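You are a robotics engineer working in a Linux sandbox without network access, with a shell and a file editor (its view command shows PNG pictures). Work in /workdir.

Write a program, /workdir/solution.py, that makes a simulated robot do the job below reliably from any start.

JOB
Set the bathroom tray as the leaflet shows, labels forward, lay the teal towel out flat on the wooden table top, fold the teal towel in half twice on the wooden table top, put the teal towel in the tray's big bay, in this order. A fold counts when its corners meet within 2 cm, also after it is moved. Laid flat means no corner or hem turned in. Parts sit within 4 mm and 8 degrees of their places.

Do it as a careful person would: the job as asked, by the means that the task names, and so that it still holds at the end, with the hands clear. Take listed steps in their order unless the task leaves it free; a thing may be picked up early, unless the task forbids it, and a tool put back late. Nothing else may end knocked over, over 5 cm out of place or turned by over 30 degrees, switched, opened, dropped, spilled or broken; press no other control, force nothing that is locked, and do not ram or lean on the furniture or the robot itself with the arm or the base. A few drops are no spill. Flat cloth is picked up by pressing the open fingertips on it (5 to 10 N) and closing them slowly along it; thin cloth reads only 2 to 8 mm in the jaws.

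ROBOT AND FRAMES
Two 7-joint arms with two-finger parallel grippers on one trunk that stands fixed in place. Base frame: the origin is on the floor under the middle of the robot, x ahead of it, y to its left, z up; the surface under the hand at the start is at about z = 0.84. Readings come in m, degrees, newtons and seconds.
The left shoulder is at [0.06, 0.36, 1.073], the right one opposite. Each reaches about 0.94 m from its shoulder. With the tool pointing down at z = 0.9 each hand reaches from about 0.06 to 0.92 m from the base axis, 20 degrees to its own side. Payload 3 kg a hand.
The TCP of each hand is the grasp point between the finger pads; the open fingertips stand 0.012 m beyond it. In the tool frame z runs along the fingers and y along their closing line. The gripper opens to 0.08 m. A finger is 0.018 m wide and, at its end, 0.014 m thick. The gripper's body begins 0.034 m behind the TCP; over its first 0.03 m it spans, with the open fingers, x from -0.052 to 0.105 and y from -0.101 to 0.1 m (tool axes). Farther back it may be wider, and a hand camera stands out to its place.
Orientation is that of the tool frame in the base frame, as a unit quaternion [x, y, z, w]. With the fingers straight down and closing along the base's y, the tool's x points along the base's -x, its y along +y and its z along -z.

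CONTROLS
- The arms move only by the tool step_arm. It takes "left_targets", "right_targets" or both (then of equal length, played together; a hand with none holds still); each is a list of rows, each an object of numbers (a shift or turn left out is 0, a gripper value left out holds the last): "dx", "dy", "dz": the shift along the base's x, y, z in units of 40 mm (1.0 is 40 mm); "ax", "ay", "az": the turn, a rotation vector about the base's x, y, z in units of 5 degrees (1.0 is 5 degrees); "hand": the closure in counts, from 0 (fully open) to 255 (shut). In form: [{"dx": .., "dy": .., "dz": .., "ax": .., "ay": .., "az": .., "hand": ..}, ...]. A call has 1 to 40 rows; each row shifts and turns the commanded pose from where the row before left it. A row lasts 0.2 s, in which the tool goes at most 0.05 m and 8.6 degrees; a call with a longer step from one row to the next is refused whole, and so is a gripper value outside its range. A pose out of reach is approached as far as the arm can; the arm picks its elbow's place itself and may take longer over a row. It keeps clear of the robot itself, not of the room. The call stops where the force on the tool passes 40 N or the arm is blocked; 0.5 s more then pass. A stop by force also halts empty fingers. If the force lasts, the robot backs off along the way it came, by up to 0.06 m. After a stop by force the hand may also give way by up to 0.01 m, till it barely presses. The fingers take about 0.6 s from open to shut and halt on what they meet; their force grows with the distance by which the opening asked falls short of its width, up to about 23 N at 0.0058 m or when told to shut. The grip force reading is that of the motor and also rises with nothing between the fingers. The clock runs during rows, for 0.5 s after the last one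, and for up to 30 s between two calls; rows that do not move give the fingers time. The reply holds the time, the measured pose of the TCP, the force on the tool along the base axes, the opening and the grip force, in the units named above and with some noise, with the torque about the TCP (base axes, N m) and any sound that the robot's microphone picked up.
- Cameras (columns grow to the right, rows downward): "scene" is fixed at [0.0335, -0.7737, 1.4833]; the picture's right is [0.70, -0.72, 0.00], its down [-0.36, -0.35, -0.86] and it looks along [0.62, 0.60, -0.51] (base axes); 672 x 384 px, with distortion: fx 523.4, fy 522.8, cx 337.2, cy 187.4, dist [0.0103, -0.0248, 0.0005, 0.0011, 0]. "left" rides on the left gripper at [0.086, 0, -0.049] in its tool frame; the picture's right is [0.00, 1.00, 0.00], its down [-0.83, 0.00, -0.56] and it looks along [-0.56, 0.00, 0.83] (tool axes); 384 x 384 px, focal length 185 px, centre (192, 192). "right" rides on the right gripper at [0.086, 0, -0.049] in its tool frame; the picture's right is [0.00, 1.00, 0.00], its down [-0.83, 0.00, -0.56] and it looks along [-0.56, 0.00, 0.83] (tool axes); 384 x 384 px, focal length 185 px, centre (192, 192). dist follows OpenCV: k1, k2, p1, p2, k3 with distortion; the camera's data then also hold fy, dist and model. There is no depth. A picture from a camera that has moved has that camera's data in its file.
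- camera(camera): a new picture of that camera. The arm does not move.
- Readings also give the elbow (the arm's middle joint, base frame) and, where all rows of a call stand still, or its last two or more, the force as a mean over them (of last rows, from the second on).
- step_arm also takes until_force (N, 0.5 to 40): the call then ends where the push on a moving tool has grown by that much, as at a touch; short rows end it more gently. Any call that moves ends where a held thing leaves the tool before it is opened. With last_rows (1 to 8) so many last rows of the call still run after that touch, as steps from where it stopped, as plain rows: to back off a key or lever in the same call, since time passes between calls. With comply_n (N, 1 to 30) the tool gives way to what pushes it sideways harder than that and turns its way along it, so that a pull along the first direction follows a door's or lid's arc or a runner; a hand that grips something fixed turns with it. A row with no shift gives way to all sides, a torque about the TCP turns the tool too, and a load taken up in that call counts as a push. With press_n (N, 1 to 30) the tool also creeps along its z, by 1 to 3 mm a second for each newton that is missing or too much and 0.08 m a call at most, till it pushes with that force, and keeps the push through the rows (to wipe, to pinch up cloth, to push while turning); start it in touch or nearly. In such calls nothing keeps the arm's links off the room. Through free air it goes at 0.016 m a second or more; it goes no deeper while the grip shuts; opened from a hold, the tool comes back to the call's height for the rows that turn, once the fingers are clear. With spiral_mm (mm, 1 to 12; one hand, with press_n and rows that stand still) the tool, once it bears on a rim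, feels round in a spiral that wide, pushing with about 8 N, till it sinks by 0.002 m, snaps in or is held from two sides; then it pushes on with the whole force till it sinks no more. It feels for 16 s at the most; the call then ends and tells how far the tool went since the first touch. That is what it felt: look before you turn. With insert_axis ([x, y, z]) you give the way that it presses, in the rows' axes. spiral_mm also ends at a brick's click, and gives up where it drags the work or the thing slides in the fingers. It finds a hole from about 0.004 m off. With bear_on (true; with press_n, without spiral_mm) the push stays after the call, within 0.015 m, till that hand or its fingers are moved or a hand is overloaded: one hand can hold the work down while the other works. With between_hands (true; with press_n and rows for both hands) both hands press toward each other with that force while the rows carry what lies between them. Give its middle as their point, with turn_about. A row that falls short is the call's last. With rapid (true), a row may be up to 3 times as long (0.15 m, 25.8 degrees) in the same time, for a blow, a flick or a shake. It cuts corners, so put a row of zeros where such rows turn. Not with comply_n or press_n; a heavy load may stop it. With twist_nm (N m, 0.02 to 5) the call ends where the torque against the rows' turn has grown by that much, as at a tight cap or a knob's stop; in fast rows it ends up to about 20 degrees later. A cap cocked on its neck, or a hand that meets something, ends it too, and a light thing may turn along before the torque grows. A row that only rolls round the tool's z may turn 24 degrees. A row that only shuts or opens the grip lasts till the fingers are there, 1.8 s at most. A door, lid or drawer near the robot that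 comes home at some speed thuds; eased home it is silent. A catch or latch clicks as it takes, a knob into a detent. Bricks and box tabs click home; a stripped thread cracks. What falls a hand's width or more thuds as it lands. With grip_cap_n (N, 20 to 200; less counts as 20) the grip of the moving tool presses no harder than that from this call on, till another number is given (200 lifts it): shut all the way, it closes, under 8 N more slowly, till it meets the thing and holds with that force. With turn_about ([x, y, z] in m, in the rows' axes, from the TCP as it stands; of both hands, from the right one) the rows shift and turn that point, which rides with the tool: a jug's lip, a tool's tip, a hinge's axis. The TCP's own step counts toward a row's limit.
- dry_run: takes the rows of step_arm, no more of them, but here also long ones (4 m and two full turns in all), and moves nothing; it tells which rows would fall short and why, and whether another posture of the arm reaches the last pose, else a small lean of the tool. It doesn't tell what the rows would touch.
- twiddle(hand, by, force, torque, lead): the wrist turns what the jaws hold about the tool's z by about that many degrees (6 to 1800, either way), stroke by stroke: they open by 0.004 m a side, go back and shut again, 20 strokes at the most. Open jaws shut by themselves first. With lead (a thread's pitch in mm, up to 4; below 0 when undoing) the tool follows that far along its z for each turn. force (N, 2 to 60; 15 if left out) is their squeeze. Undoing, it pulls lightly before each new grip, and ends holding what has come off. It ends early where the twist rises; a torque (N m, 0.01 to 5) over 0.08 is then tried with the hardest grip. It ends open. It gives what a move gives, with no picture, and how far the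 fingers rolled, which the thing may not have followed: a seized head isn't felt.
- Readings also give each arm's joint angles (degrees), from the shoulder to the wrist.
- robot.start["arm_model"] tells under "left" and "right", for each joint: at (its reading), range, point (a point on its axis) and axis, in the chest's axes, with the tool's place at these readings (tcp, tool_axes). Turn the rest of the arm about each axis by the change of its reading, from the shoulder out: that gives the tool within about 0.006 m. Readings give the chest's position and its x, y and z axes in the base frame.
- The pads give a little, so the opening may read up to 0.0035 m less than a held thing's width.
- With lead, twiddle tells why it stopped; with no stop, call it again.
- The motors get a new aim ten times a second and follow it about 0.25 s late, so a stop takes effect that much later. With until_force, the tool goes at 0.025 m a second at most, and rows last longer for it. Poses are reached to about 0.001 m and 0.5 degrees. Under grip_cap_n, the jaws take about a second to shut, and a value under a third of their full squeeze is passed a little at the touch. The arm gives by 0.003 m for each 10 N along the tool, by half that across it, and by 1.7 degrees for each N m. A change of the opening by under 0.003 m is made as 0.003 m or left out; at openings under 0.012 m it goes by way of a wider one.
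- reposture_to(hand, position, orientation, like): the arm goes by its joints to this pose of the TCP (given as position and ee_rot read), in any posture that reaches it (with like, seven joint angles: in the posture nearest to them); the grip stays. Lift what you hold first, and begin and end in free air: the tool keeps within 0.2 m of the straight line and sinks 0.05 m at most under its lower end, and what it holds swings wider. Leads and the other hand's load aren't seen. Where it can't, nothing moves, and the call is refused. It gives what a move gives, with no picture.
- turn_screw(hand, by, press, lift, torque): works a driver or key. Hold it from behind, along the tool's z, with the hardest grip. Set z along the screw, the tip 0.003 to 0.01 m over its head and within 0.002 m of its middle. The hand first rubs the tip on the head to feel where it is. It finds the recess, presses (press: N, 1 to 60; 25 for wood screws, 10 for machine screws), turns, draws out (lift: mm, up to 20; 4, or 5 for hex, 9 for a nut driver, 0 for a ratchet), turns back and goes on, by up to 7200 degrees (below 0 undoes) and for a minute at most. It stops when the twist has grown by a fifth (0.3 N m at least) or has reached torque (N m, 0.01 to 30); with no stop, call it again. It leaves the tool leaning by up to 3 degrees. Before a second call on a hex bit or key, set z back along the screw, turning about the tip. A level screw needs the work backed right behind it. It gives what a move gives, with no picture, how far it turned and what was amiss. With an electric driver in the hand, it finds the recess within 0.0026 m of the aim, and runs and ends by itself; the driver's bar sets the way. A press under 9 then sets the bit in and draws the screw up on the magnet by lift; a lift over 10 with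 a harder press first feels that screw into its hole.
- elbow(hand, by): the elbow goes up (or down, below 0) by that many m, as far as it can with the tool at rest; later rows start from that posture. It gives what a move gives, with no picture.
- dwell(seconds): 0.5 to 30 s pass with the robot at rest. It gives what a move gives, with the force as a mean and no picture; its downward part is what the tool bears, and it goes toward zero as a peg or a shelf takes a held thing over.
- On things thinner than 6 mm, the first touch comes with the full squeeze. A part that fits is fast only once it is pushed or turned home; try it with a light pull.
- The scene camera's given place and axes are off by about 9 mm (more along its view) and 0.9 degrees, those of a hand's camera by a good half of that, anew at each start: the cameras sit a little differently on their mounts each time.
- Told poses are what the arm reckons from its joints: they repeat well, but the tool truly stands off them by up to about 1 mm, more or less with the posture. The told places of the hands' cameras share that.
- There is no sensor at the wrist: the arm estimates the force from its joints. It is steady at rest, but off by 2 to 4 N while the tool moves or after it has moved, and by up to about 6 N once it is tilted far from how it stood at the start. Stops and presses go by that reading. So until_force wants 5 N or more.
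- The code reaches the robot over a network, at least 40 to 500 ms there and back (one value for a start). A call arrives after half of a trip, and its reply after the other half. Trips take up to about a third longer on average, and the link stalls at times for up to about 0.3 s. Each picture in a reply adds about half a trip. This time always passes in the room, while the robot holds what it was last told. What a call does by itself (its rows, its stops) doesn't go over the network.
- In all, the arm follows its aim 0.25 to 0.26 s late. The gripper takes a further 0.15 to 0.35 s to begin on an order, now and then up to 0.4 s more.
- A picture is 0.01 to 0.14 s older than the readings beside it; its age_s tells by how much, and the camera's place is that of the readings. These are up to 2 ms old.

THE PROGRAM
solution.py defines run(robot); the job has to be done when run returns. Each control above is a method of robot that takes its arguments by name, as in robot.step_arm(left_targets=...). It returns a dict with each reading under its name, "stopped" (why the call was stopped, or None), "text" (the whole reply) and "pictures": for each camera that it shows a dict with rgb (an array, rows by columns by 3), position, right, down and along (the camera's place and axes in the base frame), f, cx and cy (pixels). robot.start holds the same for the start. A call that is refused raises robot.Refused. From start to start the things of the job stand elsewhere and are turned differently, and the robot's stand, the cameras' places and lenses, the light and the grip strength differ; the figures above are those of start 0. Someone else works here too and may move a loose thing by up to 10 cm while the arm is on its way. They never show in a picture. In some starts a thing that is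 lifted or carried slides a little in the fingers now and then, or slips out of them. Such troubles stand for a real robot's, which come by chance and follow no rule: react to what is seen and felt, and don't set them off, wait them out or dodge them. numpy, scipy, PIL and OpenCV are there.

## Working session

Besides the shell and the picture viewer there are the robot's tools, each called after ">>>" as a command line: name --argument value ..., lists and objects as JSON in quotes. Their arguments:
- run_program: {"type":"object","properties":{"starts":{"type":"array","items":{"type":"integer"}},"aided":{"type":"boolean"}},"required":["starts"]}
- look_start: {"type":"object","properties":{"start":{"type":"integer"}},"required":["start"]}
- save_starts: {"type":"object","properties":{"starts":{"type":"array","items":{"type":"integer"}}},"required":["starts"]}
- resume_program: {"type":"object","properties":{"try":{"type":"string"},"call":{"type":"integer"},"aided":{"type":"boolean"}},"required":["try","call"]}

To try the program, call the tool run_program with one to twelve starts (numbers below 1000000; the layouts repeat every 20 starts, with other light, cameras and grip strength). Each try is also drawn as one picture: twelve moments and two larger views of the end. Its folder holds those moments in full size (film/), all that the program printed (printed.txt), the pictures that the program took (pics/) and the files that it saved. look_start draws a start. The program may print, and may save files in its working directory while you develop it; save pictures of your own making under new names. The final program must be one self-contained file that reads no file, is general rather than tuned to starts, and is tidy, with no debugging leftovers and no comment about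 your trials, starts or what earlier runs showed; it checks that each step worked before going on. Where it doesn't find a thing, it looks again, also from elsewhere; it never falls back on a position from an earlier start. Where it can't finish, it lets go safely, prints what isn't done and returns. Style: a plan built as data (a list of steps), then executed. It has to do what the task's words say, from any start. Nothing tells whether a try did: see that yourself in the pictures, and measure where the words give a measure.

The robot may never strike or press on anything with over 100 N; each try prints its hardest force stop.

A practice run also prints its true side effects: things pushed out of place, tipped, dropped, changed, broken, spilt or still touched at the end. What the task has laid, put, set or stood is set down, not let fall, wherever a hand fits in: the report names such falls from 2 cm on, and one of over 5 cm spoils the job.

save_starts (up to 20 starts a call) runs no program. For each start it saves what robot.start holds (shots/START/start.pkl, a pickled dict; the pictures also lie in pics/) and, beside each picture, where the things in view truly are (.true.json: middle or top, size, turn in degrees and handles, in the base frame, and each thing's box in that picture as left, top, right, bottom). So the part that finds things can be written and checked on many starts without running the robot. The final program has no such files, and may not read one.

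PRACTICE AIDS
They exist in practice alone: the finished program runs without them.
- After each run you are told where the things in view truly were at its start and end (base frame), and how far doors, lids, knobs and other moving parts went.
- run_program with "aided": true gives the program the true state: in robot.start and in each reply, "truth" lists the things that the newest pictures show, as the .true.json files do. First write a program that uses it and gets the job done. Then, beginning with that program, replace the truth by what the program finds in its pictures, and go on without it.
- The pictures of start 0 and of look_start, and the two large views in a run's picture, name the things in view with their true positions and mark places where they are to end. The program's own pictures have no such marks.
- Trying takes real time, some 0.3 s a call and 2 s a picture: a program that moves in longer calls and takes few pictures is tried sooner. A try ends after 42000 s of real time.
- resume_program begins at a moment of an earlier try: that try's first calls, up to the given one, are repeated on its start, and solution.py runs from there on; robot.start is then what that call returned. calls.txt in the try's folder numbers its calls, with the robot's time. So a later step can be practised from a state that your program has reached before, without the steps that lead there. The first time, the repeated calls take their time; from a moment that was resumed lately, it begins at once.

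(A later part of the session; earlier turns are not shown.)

>>> run_program --starts '[900,901,902,903,906,908,910,912,915,916,917,918]' --aided true

```text
start 900: the program ran to its end; ended at 537 s after 255 calls; force stops 0; side effects: none; picture: runs/056_start900/film.png
truly, at the start (base frame, m): shampoo refill middle [0.64, 0.005, 0.894], turned -60.0 degrees; shower gel refill middle [0.64, 0.12, 0.894], turned -125.0 degrees; body lotion refill middle [0.64, 0.062, 0.894], turned -70.0 degrees; tooth mug middle [0.55, 0.11, 0.887], turned -90.0 degrees; china soap dish middle [0.555, 0.018, 0.856], turned -10.0 degrees; lemon soap middle [0.467, 0.095, 0.856], turned -102.0 degrees; mug cover middle [0.465, 0.01, 0.854], turned -90.0 degrees; teal towel middle [0.561, -0.287, 0.86], its own corners [[0.641, -0.198, 0.843], [0.567, -0.272, 0.843], [0.389, -0.252, 0.843], [0.569, -0.449, 0.843]], 35% lying open; wooden table top top [0.795, -0.3, 0.84], turned -90.0 degrees; tray's big bay top [0.555, 0.064, 0.846], turned -90.0 degrees; small cream tub middle [0.522, 0.601, 0.902], turned -90.0 degrees; yellow t-shirt middle [0.518, 0.407, 0.89], its own corners (two of the hem, then the upper outer ends) [[0.51, 0.487, 0.858], [0.521, 0.416, 0.857], [0.42, 0.358, 0.857], [0.594, 0.462, 0.857]], the middle of its top edge [0.494, 0.32, 0.864], 20% lying open; small blue tub middle [0.509, 0.411, 0.894], turned -90.0 degrees
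truly, at the end (base frame, m): shampoo refill middle [0.665, 0.209, 0.894], turned -91.0 degrees; shower gel refill middle [0.624, 0.207, 0.894], turned -91.0 degrees; body lotion refill middle [0.582, 0.208, 0.894], turned -89.0 degrees; tooth mug middle [0.528, 0.208, 0.887], turned -45.0 degrees; china soap dish middle [0.451, 0.208, 0.872], turned 90.0 degrees; lemon soap middle [0.452, 0.21, 0.883], turned -90.0 degrees; mug cover middle [0.527, 0.208, 0.923], turned -90.0 degrees; teal towel middle [0.567, 0.061, 0.858], its own corners [[0.672, 0.128, 0.853], [0.659, 0.131, 0.849], [0.666, 0.121, 0.871], [0.675, 0.124, 0.858]], 27% lying open; wooden table top top [0.795, -0.3, 0.84], turned -90.0 degrees; tray's big bay top [0.555, 0.064, 0.846], turned -90.0 degrees; yellow t-shirt middle [0.518, 0.407, 0.89], its own corners (two of the hem, then the upper outer ends) [[0.51, 0.487, 0.858], [0.521, 0.416, 0.857], [0.42, 0.358, 0.857], [0.594, 0.462, 0.857]], the middle of its top edge [0.494, 0.32, 0.864], 20% lying open; small blue tub middle [0.509, 0.411, 0.894], turned -90.0 degrees; small cream tub middle [0.522, 0.601, 0.902], turned -90.0 degrees
truly, parts that move: stud press lever turns from 0 (shut) to 38 (open) degrees: -0 at the start, -0 to -0 on the way, -0 at the end; laundry scale pan slides from 0 (shut) to 30 (open) mm: 0.3 at the start, 0.3 to 0.3 on the way, 0.3 at the end; stud press ram slides from 0 (shut) to 46 (open) mm: -0 at the start, -0 to -0 on the way, -0 at the end; spray bottle trigger turns from 0 (shut) to 20 (open) degrees: -0 at the start, -0 to -0 on the way, -0 at the end; bag sealer arm turns from 0 (shut) to 24 (open) degrees: -0 at the start, -0 to -0 on the way, -0 at the end

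start 901: the program ran to its end; ended at 518 s after 275 calls; force stops 0; side effects: none; picture: runs/056_start901/film.png
truly, at the start (base frame, m): shampoo refill middle [0.514, -0.16, 0.888], turned 31.0 degrees; shower gel refill middle [0.523, 0.019, 0.894], turned 11.0 degrees; body lotion refill middle [0.541, -0.073, 0.894], turned 133.0 degrees; tooth mug middle [0.456, 0.024, 0.887], turned 69.0 degrees; china soap dish middle [0.455, -0.082, 0.856], turned -10.0 degrees; lemon soap middle [0.367, -0.005, 0.856], turned -102.0 degrees; mug cover middle [0.365, -0.09, 0.854], turned -90.0 degrees; teal towel middle [0.461, -0.387, 0.86], its own corners [[0.541, -0.298, 0.843], [0.467, -0.372, 0.843], [0.289, -0.352, 0.843], [0.469, -0.549, 0.843]], 35% lying open; wooden table top top [0.695, -0.4, 0.84], turned -90.0 degrees; tray's big bay top [0.455, -0.036, 0.846], turned -90.0 degrees; wooden bathroom tray middle [0.455, 0.01, 0.855], turned -90.0 degrees; stud press ram middle [0.855, -0.04, 0.986], slid to -0.0 (shut 0.0, open 0.046); press stud middle [0.73, -0.025, 0.842], turned 90.0 degrees; press stud middle [0.73, -0.06, 0.842], turned 90.0 degrees; face towel middle [0.72, 0.28, 1.039], its own corners [[0.852, 0.214, 1.037], [0.851, 0.219, 1.042], [0.59, 0.22, 1.043], [0.591, 0.216, 1.037]], 52% lying open; laundry scale pan middle [0.72, 0.28, 1.035], slid to 0.0003 (shut 0.0, open 0.03)
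truly, at the end (base frame, m): shampoo refill middle [0.566, 0.109, 0.894], turned -89.0 degrees; shower gel refill middle [0.522, 0.108, 0.894], turned -88.0 degrees; body lotion refill middle [0.482, 0.108, 0.894], turned -90.0 degrees; tooth mug middle [0.427, 0.107, 0.887], turned 114.0 degrees; china soap dish middle [0.35, 0.108, 0.872], turned 91.0 degrees; lemon soap middle [0.351, 0.107, 0.883], turned -90.0 degrees; mug cover middle [0.426, 0.108, 0.923], turned -89.0 degrees; teal towel middle [0.465, -0.039, 0.857], its own corners [[0.571, 0.027, 0.851], [0.556, 0.027, 0.849], [0.557, 0.029, 0.867], [0.575, 0.024, 0.855]], 27% lying open; wooden table top top [0.695, -0.4, 0.84], turned -90.0 degrees; tray's big bay top [0.455, -0.036, 0.846], turned -90.0 degrees; small cream tub middle [0.422, 0.501, 0.902], turned -90.0 degrees; yellow t-shirt middle [0.418, 0.307, 0.89], its own corners (two of the hem, then the upper outer ends) [[0.41, 0.387, 0.858], [0.421, 0.315, 0.857], [0.32, 0.258, 0.857], [0.494, 0.362, 0.857]], the middle of its top edge [0.394, 0.22, 0.864], 20% lying open; small blue tub middle [0.409, 0.311, 0.894], turned -90.0 degrees
truly, parts that move: stud press ram slides from 0 (shut) to 46 (open) mm: -0 at the start, -0 to -0 on the way, -0 at the end; laundry scale pan slides from 0 (shut) to 30 (open) mm: 0.3 at the start, 0.3 to 0.3 on the way, 0.3 at the end; spray bottle trigger turns from 0 (shut) to 20 (open) degrees: -0 at the start, -0 to -0 on the way, -0 at the end

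start 902: the program ran to its end; ended at 595 s after 329 calls; force stops 0; side effects: none; picture: runs/056_start902/film.png
truly, at the start (base frame, m): shampoo refill middle [0.54, -0.095, 0.894], turned -60.0 degrees; shower gel refill middle [0.54, 0.02, 0.894], turned -125.0 degrees; body lotion refill middle [0.54, -0.038, 0.894], turned -70.0 degrees; tooth mug middle [0.466, 0.023, 0.887], turned -28.0 degrees; china soap dish middle [0.455, -0.082, 0.856], turned -10.0 degrees; lemon soap middle [0.367, -0.005, 0.856], turned -102.0 degrees; mug cover middle [0.365, -0.09, 0.854], turned -90.0 degrees; teal towel middle [0.461, -0.387, 0.86], its own corners [[0.541, -0.298, 0.843], [0.467, -0.372, 0.843], [0.289, -0.352, 0.843], [0.469, -0.549, 0.843]], 35% lying open; wooden table top top [0.695, -0.4, 0.84], turned -90.0 degrees; tray's big bay top [0.455, -0.036, 0.846], turned -90.0 degrees; stud press lever middle [0.806, -0.04, 1.162], turned to -0.0 degrees (shut 0.0, open 38.0); stud press ram middle [0.855, -0.04, 0.986], slid to -0.0 (shut 0.0, open 0.046); face towel middle [0.72, 0.28, 1.039], its own corners [[0.852, 0.214, 1.037], [0.851, 0.219, 1.042], [0.59, 0.22, 1.043], [0.591, 0.216, 1.037]], 52% lying open; laundry scale pan middle [0.72, 0.28, 1.035], slid to 0.0003 (shut 0.0, open 0.03); press stud middle [0.73, -0.025, 0.842], turned 90.0 degrees; press stud middle [0.73, -0.06, 0.842], turned 90.0 degrees
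truly, at the end (base frame, m): shampoo refill middle [0.565, 0.109, 0.894], turned -91.0 degrees; shower gel refill middle [0.524, 0.109, 0.894], turned -90.0 degrees; body lotion refill middle [0.48, 0.108, 0.894], turned -90.0 degrees; tooth mug middle [0.428, 0.109, 0.887], turned 20.0 degrees; china soap dish middle [0.352, 0.109, 0.872], turned 90.0 degrees; lemon soap middle [0.353, 0.107, 0.883], turned -90.0 degrees; mug cover middle [0.428, 0.108, 0.923], turned -44.0 degrees; teal towel middle [0.455, -0.039, 0.858], its own corners [[0.555, 0.031, 0.854], [0.548, 0.023, 0.849], [0.549, 0.027, 0.866], [0.562, 0.028, 0.858]], 27% lying open; wooden table top top [0.695, -0.4, 0.84], turned -90.0 degrees; tray's big bay top [0.455, -0.036, 0.846], turned -90.0 degrees; small cream tub middle [0.426, 0.504, 0.902], turned -90.0 degrees; yellow t-shirt middle [0.418, 0.307, 0.89], its own corners (two of the hem, then the upper outer ends) [[0.41, 0.387, 0.858], [0.421, 0.315, 0.857], [0.32, 0.258, 0.857], [0.494, 0.362, 0.857]], the middle of its top edge [0.394, 0.22, 0.864], 20% lying open; small blue tub middle [0.409, 0.311, 0.894], turned -90.0 degrees
truly, parts that move: stud press lever turns from 0 (shut) to 38 (open) degrees: -0 at the start, -0 to -0 on the way, -0 at the end; stud press ram slides from 0 (shut) to 46 (open) mm: -0 at the start, -0 to -0 on the way, -0 at the end; laundry scale pan slides from 0 (shut) to 30 (open) mm: 0.3 at the start, 0.2 to 0.3 on the way, 0.2 at the end; spray bottle trigger turns from 0 (shut) to 20 (open) degrees: -0 at the start, -0 to -0 on the way, -0 at the end

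start 903: the program ran to its end; ended at 492 s after 267 calls; force stops 0; side effects: none; picture: runs/056_start903/film.png
truly, at the start (base frame, m): shampoo refill middle [0.532, -0.163, 0.888], turned 2.0 degrees; shower gel refill middle [0.561, 0.02, 0.894], turned 81.0 degrees; body lotion refill middle [0.59, -0.038, 0.894], turned -70.0 degrees; tooth mug middle [0.5, 0.01, 0.887], turned -90.0 degrees; china soap dish middle [0.505, -0.082, 0.856], turned -10.0 degrees; lemon soap middle [0.417, -0.005, 0.856], turned -102.0 degrees; mug cover middle [0.401, -0.095, 0.854], turned 75.0 degrees; teal towel middle [0.511, -0.387, 0.86], its own corners [[0.591, -0.298, 0.843], [0.517, -0.372, 0.843], [0.339, -0.352, 0.843], [0.519, -0.549, 0.843]], 35% lying open; wooden table top top [0.745, -0.4, 0.84], turned -90.0 degrees; tray's big bay top [0.505, -0.036, 0.846], turned -90.0 degrees; wooden bathroom tray middle [0.505, 0.01, 0.855], turned -90.0 degrees; stud press lever middle [0.856, -0.04, 1.162], turned to -0.0 degrees (shut 0.0, open 38.0); press stud middle [0.78, -0.06, 0.842], turned 90.0 degrees; press stud middle [0.78, -0.095, 0.842], turned 90.0 degrees; press stud middle [0.78, -0.13, 0.842], turned 90.0 degrees; stud press ram middle [0.905, -0.04, 0.986], slid to -0.0 (shut 0.0, open 0.046)
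truly, at the end (base frame, m): shampoo refill middle [0.615, 0.109, 0.894], turned -90.0 degrees; shower gel refill middle [0.573, 0.109, 0.894], turned -90.0 degrees; body lotion refill middle [0.53, 0.108, 0.894], turned -91.0 degrees; tooth mug middle [0.478, 0.108, 0.887], turned -45.0 degrees; china soap dish middle [0.401, 0.108, 0.872], turned 90.0 degrees; lemon soap middle [0.402, 0.108, 0.883], turned -90.0 degrees; mug cover middle [0.477, 0.108, 0.923], turned 45.0 degrees; teal towel middle [0.514, -0.038, 0.857], its own corners [[0.624, 0.024, 0.85], [0.606, 0.024, 0.849], [0.609, 0.028, 0.868], [0.623, 0.025, 0.857]], 26% lying open; wooden table top top [0.745, -0.4, 0.84], turned -90.0 degrees; tray's big bay top [0.505, -0.036, 0.846], turned -90.0 degrees; small cream tub middle [0.472, 0.501, 0.902], turned -90.0 degrees; yellow t-shirt middle [0.468, 0.307, 0.89], its own corners (two of the hem, then the upper outer ends) [[0.46, 0.387, 0.858], [0.471, 0.316, 0.857], [0.37, 0.258, 0.857], [0.544, 0.362, 0.857]], the middle of its top edge [0.444, 0.22, 0.864], 20% lying open; small blue tub middle [0.459, 0.311, 0.894], turned -90.0 degrees
truly, parts that move: stud press lever turns from 0 (shut) to 38 (open) degrees: -0 at the start, -0 to -0 on the way, -0 at the end; stud press ram slides from 0 (shut) to 46 (open) mm: -0 at the start, -0 to -0 on the way, -0 at the end; laundry scale pan slides from 0 (shut) to 30 (open) mm: 0.3 at the start, 0.3 to 0.3 on the way, 0.3 at the end; spray bottle trigger turns from 0 (shut) to 20 (open) degrees: -0 at the start, -0 to -0 on the way, -0 at the end

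start 906: the program ran to its end; ended at 495 s after 249 calls; force stops 0; side effects: none; picture: runs/056_start906/film.png
truly, at the start (base frame, m): shampoo refill middle [0.59, -0.045, 0.894], turned -60.0 degrees; shower gel refill middle [0.564, 0.034, 0.894], turned -147.0 degrees; body lotion refill middle [0.518, -0.112, 0.888], turned 24.0 degrees; tooth mug middle [0.458, 0.045, 0.887], turned 81.0 degrees; china soap dish middle [0.505, -0.032, 0.856], turned -10.0 degrees; lemon soap middle [0.418, -0.149, 0.85], turned 125.0 degrees; mug cover middle [0.415, -0.04, 0.854], turned -90.0 degrees; teal towel middle [0.511, -0.337, 0.86], its own corners [[0.591, -0.248, 0.843], [0.517, -0.322, 0.843], [0.339, -0.302, 0.843], [0.519, -0.499, 0.843]], 35% lying open; wooden table top top [0.745, -0.35, 0.84], turned -90.0 degrees; tray's big bay top [0.505, 0.014, 0.846], turned -90.0 degrees; wooden bathroom tray middle [0.505, 0.06, 0.855], turned -90.0 degrees; stud press lever middle [0.856, 0.01, 1.162], turned to -0.0 degrees (shut 0.0, open 38.0); press stud middle [0.78, -0.01, 0.842], turned 90.0 degrees; press stud middle [0.78, 0.025, 0.842], turned 90.0 degrees; press stud middle [0.78, -0.045, 0.842], turned 90.0 degrees; press stud middle [0.78, -0.08, 0.842], turned 90.0 degrees
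truly, at the end (base frame, m): shampoo refill middle [0.615, 0.16, 0.894], turned -90.0 degrees; shower gel refill middle [0.573, 0.158, 0.894], turned -88.0 degrees; body lotion refill middle [0.53, 0.16, 0.894], turned -91.0 degrees; tooth mug middle [0.478, 0.16, 0.887], turned 126.0 degrees; mug cover middle [0.478, 0.16, 0.923], turned -90.0 degrees; teal towel middle [0.511, 0.011, 0.858], its own corners [[0.615, 0.082, 0.853], [0.6, 0.081, 0.849], [0.608, 0.075, 0.866], [0.616, 0.079, 0.859]], 27% lying open; wooden table top top [0.745, -0.35, 0.84], turned -90.0 degrees; tray's big bay top [0.505, 0.015, 0.846], turned -90.0 degrees; small cream tub middle [0.472, 0.551, 0.902], turned -90.0 degrees; yellow t-shirt middle [0.468, 0.357, 0.89], its own corners (two of the hem, then the upper outer ends) [[0.46, 0.437, 0.858], [0.471, 0.366, 0.857], [0.37, 0.308, 0.857], [0.544, 0.412, 0.857]], the middle of its top edge [0.444, 0.27, 0.864], 20% lying open; small blue tub middle [0.459, 0.361, 0.894], turned -90.0 degrees
truly, parts that move: stud press lever turns from 0 (shut) to 38 (open) degrees: -0 at the start, -0 to -0 on the way, -0 at the end; laundry scale pan slides from 0 (shut) to 30 (open) mm: 0.3 at the start, 0.3 to 0.3 on the way, 0.3 at the end; stud press ram slides from 0 (shut) to 46 (open) mm: -0 at the start, -0 to -0 on the way, -0 at the end; spray bottle trigger turns from 0 (shut) to 20 (open) degrees: -0 at the start, -0 to -0 on the way, -0 at the end

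start 908: the program ran to its end; ended at 568 s after 327 calls; force stops 0; side effects: none; picture: runs/056_start908/film.png
truly, at the start (base frame, m): shampoo refill middle [0.54, -0.045, 0.894], turned -60.0 degrees; shower gel refill middle [0.514, 0.067, 0.894], turned 22.0 degrees; body lotion refill middle [0.54, 0.012, 0.894], turned -70.0 degrees; tooth mug middle [0.45, 0.06, 0.887], turned -90.0 degrees; china soap dish middle [0.455, -0.032, 0.856], turned -10.0 degrees; lemon soap middle [0.367, 0.045, 0.856], turned -102.0 degrees; mug cover middle [0.365, -0.04, 0.854], turned -90.0 degrees; teal towel middle [0.461, -0.337, 0.86], its own corners [[0.541, -0.248, 0.843], [0.467, -0.322, 0.843], [0.289, -0.302, 0.843], [0.469, -0.499, 0.843]], 35% lying open; wooden table top top [0.695, -0.35, 0.84], turned -90.0 degrees; tray's big bay top [0.455, 0.014, 0.846], turned -90.0 degrees; stud press lever middle [0.806, 0.01, 1.162], turned to -0.0 degrees (shut 0.0, open 38.0); wooden bathroom tray middle [0.455, 0.06, 0.855], turned -90.0 degrees; stud press ram middle [0.855, 0.01, 0.986], slid to -0.0 (shut 0.0, open 0.046); press stud middle [0.73, 0.025, 0.842], turned 90.0 degrees; press stud middle [0.73, -0.01, 0.842], turned 90.0 degrees; press stud middle [0.73, -0.045, 0.842], turned 90.0 degrees
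truly, at the end (base frame, m): shampoo refill middle [0.565, 0.159, 0.894], turned -91.0 degrees; shower gel refill middle [0.522, 0.16, 0.894], turned -91.0 degrees; body lotion refill middle [0.481, 0.158, 0.894], turned -91.0 degrees; tooth mug middle [0.428, 0.159, 0.887], turned -45.0 degrees; china soap dish middle [0.352, 0.159, 0.872], turned 91.0 degrees; lemon soap middle [0.352, 0.157, 0.883], turned -89.0 degrees; mug cover middle [0.428, 0.159, 0.923], turned -90.0 degrees; teal towel middle [0.452, 0.013, 0.857], its own corners [[0.559, 0.079, 0.852], [0.544, 0.083, 0.849], [0.55, 0.074, 0.865], [0.559, 0.076, 0.858]], 26% lying open; wooden table top top [0.695, -0.35, 0.84], turned -90.0 degrees; tray's big bay top [0.455, 0.015, 0.846], turned -90.0 degrees; small cream tub middle [0.422, 0.551, 0.902], turned -90.0 degrees; yellow t-shirt middle [0.418, 0.357, 0.89], its own corners (two of the hem, then the upper outer ends) [[0.41, 0.437, 0.858], [0.421, 0.365, 0.857], [0.32, 0.308, 0.857], [0.494, 0.412, 0.857]], the middle of its top edge [0.394, 0.27, 0.864], 20% lying open; small blue tub middle [0.409, 0.361, 0.894], turned -90.0 degrees; face towel middle [0.72, 0.33, 1.039], its own corners [[0.852, 0.263, 1.037], [0.851, 0.269, 1.043], [0.59, 0.27, 1.043], [0.591, 0.266, 1.037]], 52% lying open; laundry scale pan middle [0.72, 0.33, 1.035], slid to 0.0001 (shut 0.0, open 0.03)
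truly, parts that move: stud press lever turns from 0 (shut) to 38 (open) degrees: -0 at the start, -0 to -0 on the way, -0 at the end; stud press ram slides from 0 (shut) to 46 (open) mm: -0 at the start, -0 to -0 on the way, -0 at the end; laundry scale pan slides from 0 (shut) to 30 (open) mm: 0.3 at the start, 0.1 to 0.3 on the way, 0.1 at the end; spray bottle trigger turns from 0 (shut) to 20 (open) degrees: -0 at the start, -0 to -0 on the way, -0 at the end

start 910: the program ran to its end; ended at 483 s after 248 calls; force stops 0; side effects: none; picture: runs/056_start910/film.png
truly, at the start (base frame, m): shampoo refill middle [0.49, -0.007, 0.888], turned 51.0 degrees; shower gel refill middle [0.591, 0.19, 0.894], turned -13.0 degrees; body lotion refill middle [0.583, 0.044, 0.894], turned 118.0 degrees; tooth mug middle [0.515, 0.175, 0.887], turned -179.0 degrees; china soap dish middle [0.505, 0.068, 0.856], turned -10.0 degrees; lemon soap middle [0.409, -0.043, 0.85], turned -155.0 degrees; mug cover middle [0.415, 0.06, 0.854], turned -90.0 degrees; teal towel middle [0.511, -0.237, 0.86], its own corners [[0.591, -0.148, 0.843], [0.517, -0.222, 0.843], [0.339, -0.202, 0.843], [0.519, -0.399, 0.843]], 35% lying open; wooden table top top [0.745, -0.25, 0.84], turned -90.0 degrees; tray's big bay top [0.505, 0.114, 0.846], turned -90.0 degrees; wooden bathroom tray middle [0.505, 0.16, 0.855], turned -90.0 degrees; bathroom tray leaflet middle [0.845, -0.375, 0.973], turned -90.0 degrees; yellow t-shirt middle [0.468, 0.457, 0.89], its own corners (two of the hem, then the upper outer ends) [[0.46, 0.537, 0.858], [0.471, 0.465, 0.857], [0.37, 0.408, 0.857], [0.544, 0.512, 0.857]], the middle of its top edge [0.444, 0.369, 0.864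], 20% lying open; film sleeve middle [0.65, -0.55, 0.84], its own corners [[0.71, -0.63, 0.84], [0.71, -0.47, 0.84], [0.59, -0.47, 0.84], [0.59, -0.63, 0.84]], 100% lying open; small blue tub middle [0.459, 0.461, 0.894], turned -90.0 degrees; face towel middle [0.77, 0.43, 1.039], its own corners [[0.902, 0.363, 1.037], [0.901, 0.368, 1.042], [0.64, 0.37, 1.043], [0.641, 0.366, 1.037]], 52% lying open
truly, at the end (base frame, m): shampoo refill middle [0.616, 0.257, 0.894], turned -90.0 degrees; shower gel refill middle [0.573, 0.258, 0.894], turned -92.0 degrees; body lotion refill middle [0.531, 0.258, 0.894], turned -91.0 degrees; tooth mug middle [0.477, 0.258, 0.887], turned -134.0 degrees; china soap dish middle [0.402, 0.258, 0.872], turned 90.0 degrees; lemon soap middle [0.401, 0.26, 0.883], turned -90.0 degrees; mug cover middle [0.478, 0.258, 0.923], turned -89.0 degrees; teal towel middle [0.52, 0.111, 0.857], its own corners [[0.624, 0.179, 0.853], [0.611, 0.173, 0.849], [0.607, 0.183, 0.865], [0.628, 0.177, 0.857]], 28% lying open; wooden table top top [0.745, -0.25, 0.84], turned -90.0 degrees; tray's big bay top [0.505, 0.114, 0.846], turned -90.0 degrees; yellow t-shirt middle [0.468, 0.457, 0.89], its own corners (two of the hem, then the upper outer ends) [[0.46, 0.537, 0.858], [0.471, 0.465, 0.857], [0.37, 0.408, 0.857], [0.544, 0.512, 0.857]], the middle of its top edge [0.444, 0.369, 0.864], 20% lying open; small blue tub middle [0.459, 0.461, 0.894], turned -90.0 degrees; small cream tub middle [0.472, 0.651, 0.902], turned -90.0 degrees
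truly, parts that move: laundry scale pan slides from 0 (shut) to 30 (open) mm: 0.3 at the start, 0.3 to 0.3 on the way, 0.3 at the end; stud press ram slides from 0 (shut) to 46 (open) mm: -0 at the start, -0 to -0 on the way, -0 at the end; stud press lever turns from 0 (shut) to 38 (open) degrees: -0 at the start, -0 to -0 on the way, -0 at the end; spray bottle trigger turns from 0 (shut) to 20 (open) degrees: -0 at the start, -0 to -0 on the way, -0 at the end

start 912: the program ran to its end; ended at 479 s after 254 calls; force stops 0; side effects: none; picture: runs/056_start912/film.png
truly, at the start (base frame, m): shampoo refill middle [0.59, -0.095, 0.894], turned -60.0 degrees; shower gel refill middle [0.58, 0.033, 0.894], turned 156.0 degrees; body lotion refill middle [0.589, -0.164, 0.888], turned 144.0 degrees; tooth mug middle [0.5, 0.01, 0.887], turned -90.0 degrees; china soap dish middle [0.505, -0.082, 0.856], turned -10.0 degrees; lemon soap middle [0.417, -0.005, 0.856], turned -102.0 degrees; mug cover middle [0.415, -0.09, 0.854], turned -90.0 degrees; teal towel middle [0.511, -0.387, 0.86], its own corners [[0.591, -0.298, 0.843], [0.517, -0.372, 0.843], [0.339, -0.352, 0.843], [0.519, -0.549, 0.843]], 35% lying open; wooden table top top [0.745, -0.4, 0.84], turned -90.0 degrees; tray's big bay top [0.505, -0.036, 0.846], turned -90.0 degrees; small cream tub middle [0.472, 0.501, 0.902], turned -90.0 degrees; yellow t-shirt middle [0.468, 0.307, 0.89], its own corners (two of the hem, then the upper outer ends) [[0.46, 0.387, 0.858], [0.471, 0.316, 0.857], [0.37, 0.258, 0.857], [0.544, 0.362, 0.857]], the middle of its top edge [0.444, 0.22, 0.864], 20% lying open; small blue tub middle [0.459, 0.311, 0.894], turned -90.0 degrees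; face towel middle [0.77, 0.28, 1.039], its own corners [[0.902, 0.214, 1.037], [0.901, 0.219, 1.042], [0.64, 0.22, 1.043], [0.641, 0.216, 1.037]], 52% lying open; laundry scale pan middle [0.77, 0.28, 1.035], slid to 0.0003 (shut 0.0, open 0.03); laundry scale middle [0.766, 0.28, 0.915], turned -90.0 degrees
truly, at the end (base frame, m): shampoo refill middle [0.616, 0.109, 0.894], turned -92.0 degrees; shower gel refill middle [0.572, 0.108, 0.894], turned -92.0 degrees; body lotion refill middle [0.532, 0.109, 0.894], turned -91.0 degrees; tooth mug middle [0.478, 0.109, 0.887], turned -46.0 degrees; china soap dish middle [0.402, 0.109, 0.872], turned 90.0 degrees; lemon soap middle [0.402, 0.108, 0.883], turned -90.0 degrees; mug cover middle [0.478, 0.109, 0.923], turned -45.0 degrees; teal towel middle [0.516, -0.038, 0.857], its own corners [[0.622, 0.025, 0.852], [0.609, 0.022, 0.849], [0.609, 0.025, 0.869], [0.628, 0.024, 0.856]], 27% lying open; wooden table top top [0.745, -0.4, 0.84], turned -90.0 degrees; tray's big bay top [0.505, -0.036, 0.846], turned -90.0 degrees; small cream tub middle [0.472, 0.501, 0.902], turned -90.0 degrees; yellow t-shirt middle [0.468, 0.307, 0.89], its own corners (two of the hem, then the upper outer ends) [[0.46, 0.387, 0.858], [0.471, 0.316, 0.857], [0.37, 0.258, 0.857], [0.544, 0.362, 0.857]], the middle of its top edge [0.444, 0.22, 0.864], 20% lying open; small blue tub middle [0.459, 0.311, 0.894], turned -90.0 degrees
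truly, parts that move: laundry scale pan slides from 0 (shut) to 30 (open) mm: 0.3 at the start, 0.3 to 0.3 on the way, 0.3 at the end; stud press lever turns from 0 (shut) to 38 (open) degrees: -0 at the start, -0 to -0 on the way, -0 at the end; stud press ram slides from 0 (shut) to 46 (open) mm: -0 at the start, -0 to -0 on the way, -0 at the end

start 915: the program ran to its end; ended at 525 s after 269 calls; force stops 0; side effects: none; picture: runs/056_start915/film.png
truly, at the start (base frame, m): shampoo refill middle [0.59, -0.045, 0.894], turned -60.0 degrees; shower gel refill middle [0.568, 0.093, 0.894], turned -89.0 degrees; body lotion refill middle [0.59, 0.012, 0.894], turned -70.0 degrees; tooth mug middle [0.5, 0.06, 0.887], turned -90.0 degrees; china soap dish middle [0.505, -0.032, 0.856], turned -10.0 degrees; lemon soap middle [0.417, 0.045, 0.856], turned -102.0 degrees; mug cover middle [0.415, -0.04, 0.854], turned -90.0 degrees; teal towel middle [0.511, -0.337, 0.86], its own corners [[0.591, -0.248, 0.843], [0.517, -0.322, 0.843], [0.339, -0.302, 0.843], [0.519, -0.499, 0.843]], 35% lying open; wooden table top top [0.745, -0.35, 0.84], turned -90.0 degrees; tray's big bay top [0.505, 0.014, 0.846], turned -90.0 degrees; wooden bathroom tray middle [0.505, 0.06, 0.855], turned -90.0 degrees; stud press lever middle [0.856, 0.01, 1.162], turned to -0.0 degrees (shut 0.0, open 38.0); yellow t-shirt middle [0.468, 0.357, 0.89], its own corners (two of the hem, then the upper outer ends) [[0.46, 0.437, 0.858], [0.471, 0.365, 0.857], [0.37, 0.308, 0.857], [0.544, 0.412, 0.857]], the middle of its top edge [0.444, 0.269, 0.864], 20% lying open; film sleeve middle [0.65, -0.65, 0.84], its own corners [[0.71, -0.73, 0.84], [0.71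, -0.57, 0.84], [0.59, -0.57, 0.84], [0.59, -0.73, 0.84]], 100% lying open; small blue tub middle [0.459, 0.361, 0.894], turned -90.0 degrees; bathroom tray leaflet middle [0.845, -0.475, 0.973], turned -90.0 degrees
truly, at the end (base frame, m): shampoo refill middle [0.616, 0.159, 0.894], turned -90.0 degrees; teal towel middle [0.509, 0.018, 0.857], its own corners [[0.618, 0.077, 0.854], [0.607, 0.073, 0.849], [0.61, 0.074, 0.866], [0.622, 0.075, 0.859]], 26% lying open; wooden table top top [0.745, -0.35, 0.84], turned -90.0 degrees; tray's big bay top [0.505, 0.015, 0.846], turned -90.0 degrees; small cream tub middle [0.472, 0.551, 0.902], turned -90.0 degrees
truly, parts that move: stud press lever turns from 0 (shut) to 38 (open) degrees: -0 at the start, -0 to -0 on the way, -0 at the end; laundry scale pan slides from 0 (shut) to 30 (open) mm: 0.3 at the start, 0.1 to 0.3 on the way, 0.1 at the end; stud press ram slides from 0 (shut) to 46 (open) mm: -0 at the start, -0 to -0 on the way, -0 at the end; spray bottle trigger turns from 0 (shut) to 20 (open) degrees: -0 at the start, -0 to -0 on the way, -0 at the end

start 916: the program ran to its end; ended at 469 s after 267 calls; force stops 0; side effects: none; picture: runs/056_start916/film.png
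truly, at the start (base frame, m): shampoo refill middle [0.54, -0.145, 0.894], turned -60.0 degrees; shower gel refill middle [0.521, -0.028, 0.894], turned 88.0 degrees; body lotion refill middle [0.54, -0.088, 0.894], turned -70.0 degrees; tooth mug middle [0.45, -0.04, 0.887], turned -90.0 degrees; china soap dish middle [0.455, -0.132, 0.856], turned -10.0 degrees; lemon soap middle [0.367, -0.055, 0.856], turned -102.0 degrees; mug cover middle [0.365, -0.14, 0.854], turned -90.0 degrees; teal towel middle [0.461, -0.437, 0.86], its own corners [[0.541, -0.348, 0.843], [0.467, -0.422, 0.843], [0.289, -0.402, 0.843], [0.469, -0.599, 0.843]], 35% lying open; wooden table top top [0.695, -0.45, 0.84], turned -90.0 degrees; tray's big bay top [0.455, -0.086, 0.846], turned -90.0 degrees; wooden bathroom tray middle [0.455, -0.04, 0.855], turned -90.0 degrees; stud press lever middle [0.806, -0.09, 1.162], turned to -0.0 degrees (shut 0.0, open 38.0); press stud middle [0.73, -0.075, 0.842], turned 90.0 degrees; press stud middle [0.73, -0.11, 0.842], turned 90.0 degrees; face towel middle [0.72, 0.23, 1.039], its own corners [[0.852, 0.164, 1.037], [0.851, 0.169, 1.042], [0.59, 0.17, 1.043], [0.591, 0.166, 1.037]], 52% lying open; laundry scale pan middle [0.72, 0.23, 1.035], slid to 0.0003 (shut 0.0, open 0.03)
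truly, at the end (base frame, m): shampoo refill middle [0.566, 0.057, 0.894], turned -90.0 degrees; shower gel refill middle [0.524, 0.059, 0.894], turned -91.0 degrees; body lotion refill middle [0.482, 0.059, 0.894], turned -91.0 degrees; tooth mug middle [0.427, 0.057, 0.887], turned -119.0 degrees; china soap dish middle [0.351, 0.058, 0.872], turned 90.0 degrees; lemon soap middle [0.351, 0.058, 0.883], turned -90.0 degrees; mug cover middle [0.427, 0.057, 0.923], turned -119.0 degrees; teal towel middle [0.458, -0.088, 0.857], its own corners [[0.567, -0.028, 0.853], [0.553, -0.024, 0.849], [0.559, -0.026, 0.866], [0.565, -0.026, 0.859]], 26% lying open; wooden table top top [0.695, -0.45, 0.84], turned -90.0 degrees; tray's big bay top [0.455, -0.086, 0.846], turned -90.0 degrees; small cream tub middle [0.422, 0.451, 0.902], turned -90.0 degrees; yellow t-shirt middle [0.418, 0.257, 0.89], its own corners (two of the hem, then the upper outer ends) [[0.41, 0.337, 0.858], [0.421, 0.265, 0.857], [0.32, 0.208, 0.857], [0.494, 0.312, 0.857]], the middle of its top edge [0.394, 0.17, 0.864], 20% lying open; small blue tub middle [0.409, 0.261, 0.894], turned -90.0 degrees
truly, parts that move: stud press lever turns from 0 (shut) to 38 (open) degrees: -0 at the start, -0 to -0 on the way, -0 at the end; laundry scale pan slides from 0 (shut) to 30 (open) mm: 0.3 at the start, 0.3 to 0.3 on the way, 0.3 at the end; stud press ram slides from 0 (shut) to 46 (open) mm: -0 at the start, -0 to -0 on the way, -0 at the end; spray bottle trigger turns from 0 (shut) to 20 (open) degrees: -0 at the start, -0 to -0 on the way, -0 at the end

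start 917: the program ran to its end; ended at 473 s after 230 calls; force stops 0; side effects: none; picture: runs/056_start917/film.png
truly, at the start (base frame, m): shampoo refill middle [0.566, -0.058, 0.888], turned -102.0 degrees; shower gel refill middle [0.618, 0.13, 0.894], turned -24.0 degrees; body lotion refill middle [0.64, 0.062, 0.894], turned -70.0 degrees; tooth mug middle [0.55, 0.11, 0.887], turned -90.0 degrees; china soap dish middle [0.555, 0.018, 0.856], turned -10.0 degrees; lemon soap middle [0.494, -0.094, 0.85], turned -174.0 degrees; mug cover middle [0.466, 0.025, 0.854], turned -93.0 degrees; teal towel middle [0.561, -0.287, 0.86], its own corners [[0.641, -0.198, 0.843], [0.567, -0.272, 0.843], [0.389, -0.252, 0.843], [0.569, -0.449, 0.843]], 35% lying open; wooden table top top [0.795, -0.3, 0.84], turned -90.0 degrees; tray's big bay top [0.555, 0.064, 0.846], turned -90.0 degrees; wooden bathroom tray middle [0.555, 0.11, 0.855], turned -90.0 degrees; stud press lever middle [0.906, 0.06, 1.162], turned to -0.0 degrees (shut 0.0, open 38.0); face towel middle [0.82, 0.38, 1.039], its own corners [[0.952, 0.314, 1.037], [0.951, 0.319, 1.042], [0.69, 0.32, 1.043], [0.691, 0.316, 1.037]], 52% lying open; laundry scale pan middle [0.82, 0.38, 1.035], slid to 0.0003 (shut 0.0, open 0.03); press stud middle [0.83, 0.075, 0.842], turned 90.0 degrees; press stud middle [0.83, 0.04, 0.842], turned 90.0 degrees
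truly, at the end (base frame, m): china soap dish middle [0.451, 0.209, 0.872], turned 90.0 degrees; lemon soap middle [0.451, 0.211, 0.883], turned -90.0 degrees; teal towel middle [0.568, 0.066, 0.857], its own corners [[0.676, 0.125, 0.854], [0.668, 0.123, 0.849], [0.666, 0.121, 0.866], [0.682, 0.12, 0.858]], 26% lying open; wooden table top top [0.795, -0.3, 0.84], turned -90.0 degrees; tray's big bay top [0.555, 0.064, 0.846], turned -90.0 degrees
truly, parts that move: stud press lever turns from 0 (shut) to 38 (open) degrees: -0 at the start, -0 to -0 on the way, -0 at the end; laundry scale pan slides from 0 (shut) to 30 (open) mm: 0.3 at the start, 0.3 to 0.3 on the way, 0.3 at the end; stud press ram slides from 0 (shut) to 46 (open) mm: -0 at the start, -0 to -0 on the way, -0 at the end; spray bottle trigger turns from 0 (shut) to 20 (open) degrees: -0 at the start, -0 to -0 on the way, -0 at the end

start 918: the program ran to its end; ended at 485 s after 261 calls; force stops 0; side effects: none; picture: runs/056_start918/film.png
truly, at the start (base frame, m): shampoo refill middle [0.546, -0.009, 0.888], turned -112.0 degrees; shower gel refill middle [0.474, -0.011, 0.888], turned 7.0 degrees; body lotion refill middle [0.59, 0.112, 0.894], turned -70.0 degrees; tooth mug middle [0.52, 0.139, 0.887], turned 5.0 degrees; china soap dish middle [0.505, 0.068, 0.856], turned -10.0 degrees; lemon soap middle [0.417, 0.145, 0.856], turned -102.0 degrees; mug cover middle [0.415, 0.06, 0.854], turned -90.0 degrees; teal towel middle [0.511, -0.237, 0.86], its own corners [[0.591, -0.148, 0.843], [0.517, -0.222, 0.843], [0.339, -0.202, 0.843], [0.519, -0.399, 0.843]], 35% lying open; wooden table top top [0.745, -0.25, 0.84], turned -90.0 degrees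; tray's big bay top [0.505, 0.114, 0.846], turned -90.0 degrees; stud press lever middle [0.856, 0.11, 1.162], turned to -0.0 degrees (shut 0.0, open 38.0); wooden bathroom tray middle [0.505, 0.16, 0.855], turned -90.0 degrees; face towel middle [0.77, 0.43, 1.039], its own corners [[0.902, 0.363, 1.037], [0.901, 0.368, 1.042], [0.64, 0.37, 1.043], [0.641, 0.366, 1.037]], 52% lying open; laundry scale pan middle [0.77, 0.43, 1.035], slid to 0.0003 (shut 0.0, open 0.03); stud press ram middle [0.905, 0.11, 0.986], slid to -0.0 (shut 0.0, open 0.046); press stud middle [0.78, 0.125, 0.842], turned 90.0 degrees
truly, at the end (base frame, m): shampoo refill middle [0.616, 0.258, 0.894], turned -91.0 degrees; shower gel refill middle [0.574, 0.259, 0.894], turned -90.0 degrees; body lotion refill middle [0.532, 0.259, 0.894], turned -88.0 degrees; tooth mug middle [0.477, 0.258, 0.887], turned 27.0 degrees; china soap dish middle [0.402, 0.258, 0.875], turned 90.0 degrees; lemon soap middle [0.402, 0.257, 0.886], turned -90.0 degrees; mug cover middle [0.477, 0.257, 0.923], turned -45.0 degrees; teal towel middle [0.511, 0.11, 0.858], its own corners [[0.624, 0.17, 0.85], [0.606, 0.165, 0.849], [0.613, 0.17, 0.87], [0.619, 0.169, 0.858]], 27% lying open; wooden table top top [0.745, -0.25, 0.84], turned -90.0 degrees; tray's big bay top [0.505, 0.114, 0.846], turned -90.0 degrees; yellow t-shirt middle [0.468, 0.457, 0.89], its own corners (two of the hem, then the upper outer ends) [[0.46, 0.537, 0.858], [0.471, 0.465, 0.857], [0.37, 0.408, 0.857], [0.544, 0.512, 0.857]], the middle of its top edge [0.444, 0.369, 0.864], 20% lying open; small blue tub middle [0.459, 0.461, 0.894], turned -90.0 degrees
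truly, parts that move: stud press lever turns from 0 (shut) to 38 (open) degrees: -0 at the start, -0 to -0 on the way, -0 at the end; laundry scale pan slides from 0 (shut) to 30 (open) mm: 0.3 at the start, 0.3 to 0.3 on the way, 0.3 at the end; stud press ram slides from 0 (shut) to 46 (open) mm: -0 at the start, -0 to -0 on the way, -0 at the end; spray bottle trigger turns from 0 (shut) to 20 (open) degrees: -0 at the start, -0 to -0 on the way, -0 at the end
```

```bash
cd /workdir; python3 dev/st.py 56; python3 dev/st1.py 56; for d in runs/056_start*; do echo "$d: $(grep -hE '>> (setback|not done|the job)' $d/printed.txt | cut -c1-110 | tr '\n' '|')"; done
```

```text
56:900 FOLD 0.0085 0.007 -5 |  13   3 | u   2   0  -8 v  -2  -1  -1 z 20 max 10
56:900 STOW 0.0156 0.014 -5 |  | u  13  16   7 v  -3  -7 -10 z 22 max 17
56:901 FOLD 0.0095 0.007 -1 |   7   1 | u   9  17  -2 v   5  -2   4 z 17 max 19
56:901 STOW 0.0156 0.0133 -2 |  | u  15  19   1 v   0  -3   2 z 18 max 19
56:902 FOLD 0.0086 0.0073 -2 |  11   4 | u   4   2 -12 v   8   5   4 z 17 max 16
56:902 STOW 0.0152 0.0139 -3 |  | u   7  14   1 v   8   5   4 z 17 max 14
56:903 FOLD 0.0089 0.007 -2 |   9   2 | u   4   2 -10 v   9   8   9 z 18 max 14
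56:903 STOW 0.0165 0.0137 -2 |  | u  18  17   3 v   0   1   4 z 19 max 18
56:906 FOLD 0.0085 0.0072 -2 |  12   5 | u   3  -1 -14 v   7   3   1 z 18 max 18
56:906 STOW 0.0182 0.0137 -3 |  | u  15  16   8 v   1  -2  -6 z 17 max 16
56:908 FOLD 0.0081 0.007 -5 |   7   4 | u   4   3 -12 v   2  -3  -3 z 17 max 16
56:908 STOW 0.0185 0.013 -6 |  | u  15  15   6 v  -4  -7  -9 z 16 max 16
56:910 FOLD 0.0085 0.0069 -1 |   8   2 | u  10  14  -4 v   9   4  10 z 18 max 18
56:910 STOW 0.017 0.0131 -5 |  | u  13  17  -4 v   6   4  10 z 16 max 21
56:912 FOLD 0.0082 0.0062 1 |   1  -1 | u   7  14  -8 v   6   1   7 z 23 max 22
56:912 STOW 0.015 0.0131 -5 |  | u  13  19   0 v   3   2   3 z 20 max 19
56:915 FOLD 0.0087 0.0072 -1 |  10   5 | u   2   0 -11 v   8   7   6 z 16 max 13
56:915 STOW 0.0152 0.0129 -5 |  | u  11  15   3 v   4   2   1 z 17 max 15
56:916 FOLD 0.0129 0.0081 -1 |  10   0 | u   8   4  -9 v   3   2   3 z 23 max 17
56:916 STOW 0.017 0.0133 -4 |  | u  14  12   6 v  -4  -2  -2 z 17 max 14
56:917 FOLD 0.008 0.0069 -2 |  12   7 | u   4   7  -7 v   8   4   2 z 18 max 14
56:917 STOW 0.0147 0.0126 -3 |  | u   8  14  -2 v   2  -3  -2 z 17 max 16
56:918 FOLD 0.0126 0.0099 -1 |   6   2 | u   8   5  -9 v  10   5   8 z 22 max 17
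56:918 STOW 0.0176 0.0137 -4 |  | u  18  13   7 v   5   4   5 z 21 max 18
56:900 flat n 410 f 410 l 296 r 297 seen n 407 f 408 z 3 3 3 4 | strip n 400 f 410 lead 13 3 dx 3 -1 z 14 11 mv [-3  1] [3 1] lean [0, 0] [0, 0] 6.8/6.6
56:901 flat n 415 f 404 l 285 r 297 seen n 412 f 401 z 3 3 3 3 | strip n 409 f 406 lead 7 10 dx 1 5 z 17 15 mv [1 1] [-2 -1] lean [0, 0] [0, 0] 6.5/6.1
56:902 flat n 411 f 410 l 295 r 295 seen n 409 f 412 z 3 3 3 3 | strip n 405 f 413 lead 11 3 dx 4 7 z 13 18 mv [-2  2] [ 1 -1] lean [0, 0] [0, 0] 7.3/4.6
56:903 flat n 409 f 408 l 293 r 298 seen n 408 f 408 z 3 3 3 3 | strip n 406 f 411 lead 9 4 dx 2 8 z 12 18 mv [0 1] [-1 -2] lean [0, 0] [0, 0] 6.8/4.6
56:906 flat n 410 f 411 l 297 r 298 seen n 409 f 412 z 3 3 3 3 | strip n 405 f 414 lead 12 3 dx 5 5 z 12 16 mv [-3  2] [-2 -1] lean [0, 0] [0, 0] 7.5/4.7
56:908 flat n 412 f 406 l 297 r 294 seen n 409 f 403 z 3 3 3 3 | strip n 406 f 409 lead 7 4 dx 4 -1 z 12 19 mv [-6  2] [ 7 -1] lean [0, 0] [0, 0] 6.2/6.2
56:910 flat n 416 f 400 l 286 r 297 seen n 415 f 400 z 3 3 3 3 | strip n 406 f 404 lead 8 10 dx 2 7 z 14 19 mv [1 2] [-3 -2] lean [0, 0] [0, 0] 6.2/4.4
56:912 flat n 415 f 400 l 283 r 295 seen n 411 f 398 z 3 3 11 4 | strip n 409 f 402 lead 1 8 dx -1 5 z 17 19 mv [ 2 -1] [ 0 -3] lean [0, 0] [0, 0] 4.5/4.3
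56:915 flat n 411 f 412 l 295 r 296 seen n 408 f 413 z 5 3 3 4 | strip n 407 f 415 lead 10 2 dx 5 7 z 9 18 mv [-4  2] [-3 -1] lean [0, 0] [0, 0] 4.6/4.2
56:916 flat n 415 f 409 l 293 r 293 seen n 414 f 404 z 3 3 3 3 | strip n 408 f 411 lead 10 7 dx 0 2 z 14 14 mv [0 2] [2 0] lean [0, 0] [0, 0] 4.8/5.9
56:917 flat n 410 f 410 l 296 r 297 seen n 407 f 413 z 3 3 3 3 | strip n 407 f 415 lead 12 4 dx 7 7 z 12 17 mv [-7  4] [ 0 -1] lean [0, 0] [0, 0] 4.4/4.1
56:918 flat n 416 f 403 l 291 r 298 seen n 414 f 404 z 3 3 3 5 | strip n 407 f 406 lead 6 7 dx 2 10 z 15 18 mv [-1  2] [-3 -1] lean [0, 0] [0, 0] 6.5/6.3
runs/056_start900: 
runs/056_start901: 
runs/056_start902: 
runs/056_start903: 
runs/056_start906: 
runs/056_start908: 
runs/056_start910: 
runs/056_start912: 
runs/056_start915: 
runs/056_start916: 
runs/056_start917: 
runs/056_start918: 
```

```bash
cd /workdir; for d in runs/056_start*; do echo "$d: $(grep -h 'CHECK' $d/printed.txt | tail -1 | cut -c1-260)"; done; cat dev/st.py
```

```text
runs/056_start900: 
runs/056_start901: 
runs/056_start902: 
runs/056_start903: 
runs/056_start906: 
runs/056_start908: 
runs/056_start910: 
runs/056_start912: 
runs/056_start915: 
runs/056_start916: 
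runs/056_start917: 
runs/056_start918: 
import re,glob,sys,numpy as np
for f in sorted(sum([glob.glob('/workdir/runs/0%s*/log.txt'%a) for a in sys.argv[1:]],[])):
    globals().pop('O',0); st=None; last=None; ws=[]; hem=""
    for l in open(f):
        if l.strip().isupper() and l[0]!=' ' and len(l.split())==1: st=l.strip(); ws=[]; hem=''
        elif l.startswith('  held'): ws.append(l.split()[1])
        elif ' hem ' in l: hem=l.split()[-1]
        elif ' look t' in l:
            C=[[int(x) for x in m.split()] for m in re.findall(r'\(([-\d ]+)\)',l)]
            if len(C)!=4: continue
            C=np.array([c+[843]*(3-len(c)) for c in C],float)
            if st=='SMOOTH': ws=['','']
            if st in('FOLD_TWICE','STOW','SMOOTH') and last is not None and ws:
                if st=='FOLD_TWICE':
                    L=np.argsort(-last[:,1]); a,b=sorted(L[:2],key=lambda k:last[k,2]); c,d=sorted(L[2:],key=lambda k:last[k,2]); O=[c,d,b,a]; pre='%3d %3d'%tuple((last[b]-last[a])[[1,0]]*[-1,1])
                elif st=='STOW' and 'O' not in dir(): O=list(np.argsort(last[:,2]))
                def rel(C):
                    u=np.array([0,-1.]) if st=='FOLD_TWICE' else np.array([1.,0]); v=np.array([-u[1],u[0]]); D=C[O]-C[O[0]]
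                    return 'u %3d %3d %3d v %3d %3d %3d z %2d'%(*(D[1:,:2]@u),*(D[1:,:2]@v),D[:,2].max())+' max %2d'%max(np.linalg.norm((p-q)[:2]) for p in C for q in C)
                print(f.split('/')[-2][1:].replace('_start',':'),st[:4],ws[0],ws[-1],hem,'|',pre if st=='FOLD_TWICE' else '','|',rel(C))
            last=C; st=None
```

```bash
cd /workdir; for d in runs/056_start*; do echo "$d: $(grep -hE '>> (setback|not done|the job)' $d/log.txt | cut -c1-110 | tr '\n' '|')"; done; for d in runs/056_start*; do echo "${d#runs/056_start}: $(grep -h 'CHECK' $d/log.txt | tail -1 | cut -c1-260)"; done; for d in runs/056_start*; do echo "${d#runs/056_start} lays: $(grep -c 'HANG_AND_LAY' $d/log.txt) $(tail -1 $d/log.txt)"; done
```

```text
runs/056_start900: >> the job is done|
runs/056_start901: >> the job is done|
runs/056_start902: >> setback: check the tray: no grip on the soap was found|>> setback: check the tray: no grip on the soap was found|>> setback: check the tray: no grip on the soap was found|>> the job is done|
runs/056_start903: >> the job is done|
runs/056_start906: >> the job is done|
runs/056_start908: >> setback: set the pink bottle: the pink bottle does not go into its place|>> the job is done|
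runs/056_start910: >> the job is done|
runs/056_start912: >> the job is done|
runs/056_start915: >> setback: set the orange bottle: stopped in row 5 (left hand): the held thing left the tool; the commanded p|>> the job is done|
runs/056_start916: >> the job is done|
runs/056_start917: >> the job is done|
runs/056_start918: >> setback: set the mug: stopped in row 8 (right hand): the held thing left the tool; the commanded pose is no|>> the job is done|
900: CHECK t385/2157 (1 -1 0) 1 (0 1 0) 1 (0 1 0) -1 (0 1 0) (0 -1 0) -0 (1 1 0) -0 (1 1 1)
901: CHECK t390/2250 (-1 -1 0) -1 (1 0 0) -2 (-1 0 0) 0 (0 0 0) (0 0 0) 0 (1 -1 0) -1 (1 -1 1)
902: CHECK t456/2568 (0 1 0) 1 (-1 1 0) 0 (1 2 0) 0 (-1 0 0) (-2 2 0) 0 (-1 0 0) 0 (-1 1 1)
903: CHECK t361/2080 (0 0 0) 0 (0 -1 0) 0 (1 0 0) 1 (-1 0 0) (-1 0 0) 0 (0 0 0) 0 (0 0 1)
906: CHECK t357/1963 (1 0 0) 0 (1 2 0) -2 (2 0 0) 1 (0 0 0) (0 0 0) 0 (0 1 0) 0 (0 0 1)
908: CHECK t434/2499 (0 2 0) 1 (1 0 0) 1 (0 2 0) 1 (-1 1 0) (-1 3 0) -1 (-1 1 0) -1 (-1 1 1)
910: CHECK t344/1884 (-3 3 0) 0 (-2 2 0) 2 (-2 2 0) 1 (-2 1 0) (-2 -1 0) 0 (-3 1 0) 0 (-3 1 1)
912: CHECK t339/1964 (0 0 0) 2 (2 1 0) 2 (0 0 0) 1 (0 0 0) (0 1 0) 0 (0 0 0) 0 (0 0 1)
915: CHECK t382/2241 (-1 1 0) 0 (0 0 0) 0 (0 0 0) 1 (1 1 0) (1 1 0) 0 (0 1 0) 0 (0 1 1)
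916: CHECK t341/1886 (-1 2 0) 0 (-1 0 0) 1 (-1 0 0) 1 (0 2 0) (0 1 0) 0 (0 1 0) 0 (0 2 1)
917: CHECK t329/1813 (1 0 0) 0 (0 1 0) 0 (1 1 0) -1 (-1 0 0) (-1 -2 0) 0 (-1 0 0) 0 (0 0 1)
918: CHECK t349/1921 (0 0 0) 1 (0 -1 0) 0 (0 -1 0) -2 (1 0 0) (0 1 -3) 0 TILT8 (0 0 -3) 0 TILT8 (1 1 1)
900 lays: 1 END real 4620
901 lays: 1 END real 4365
902 lays: 1 END real 4747
903 lays: 1 END real 4294
906 lays: 1 END real 4213
908 lays: 1 END real 4530
910 lays: 1 END real 4130
912 lays: 1 END real 4283
915 lays: 1 END real 4545
916 lays: 1 END real 4069
917 lays: 1 END real 4260
918 lays: 1 END real 4121
```

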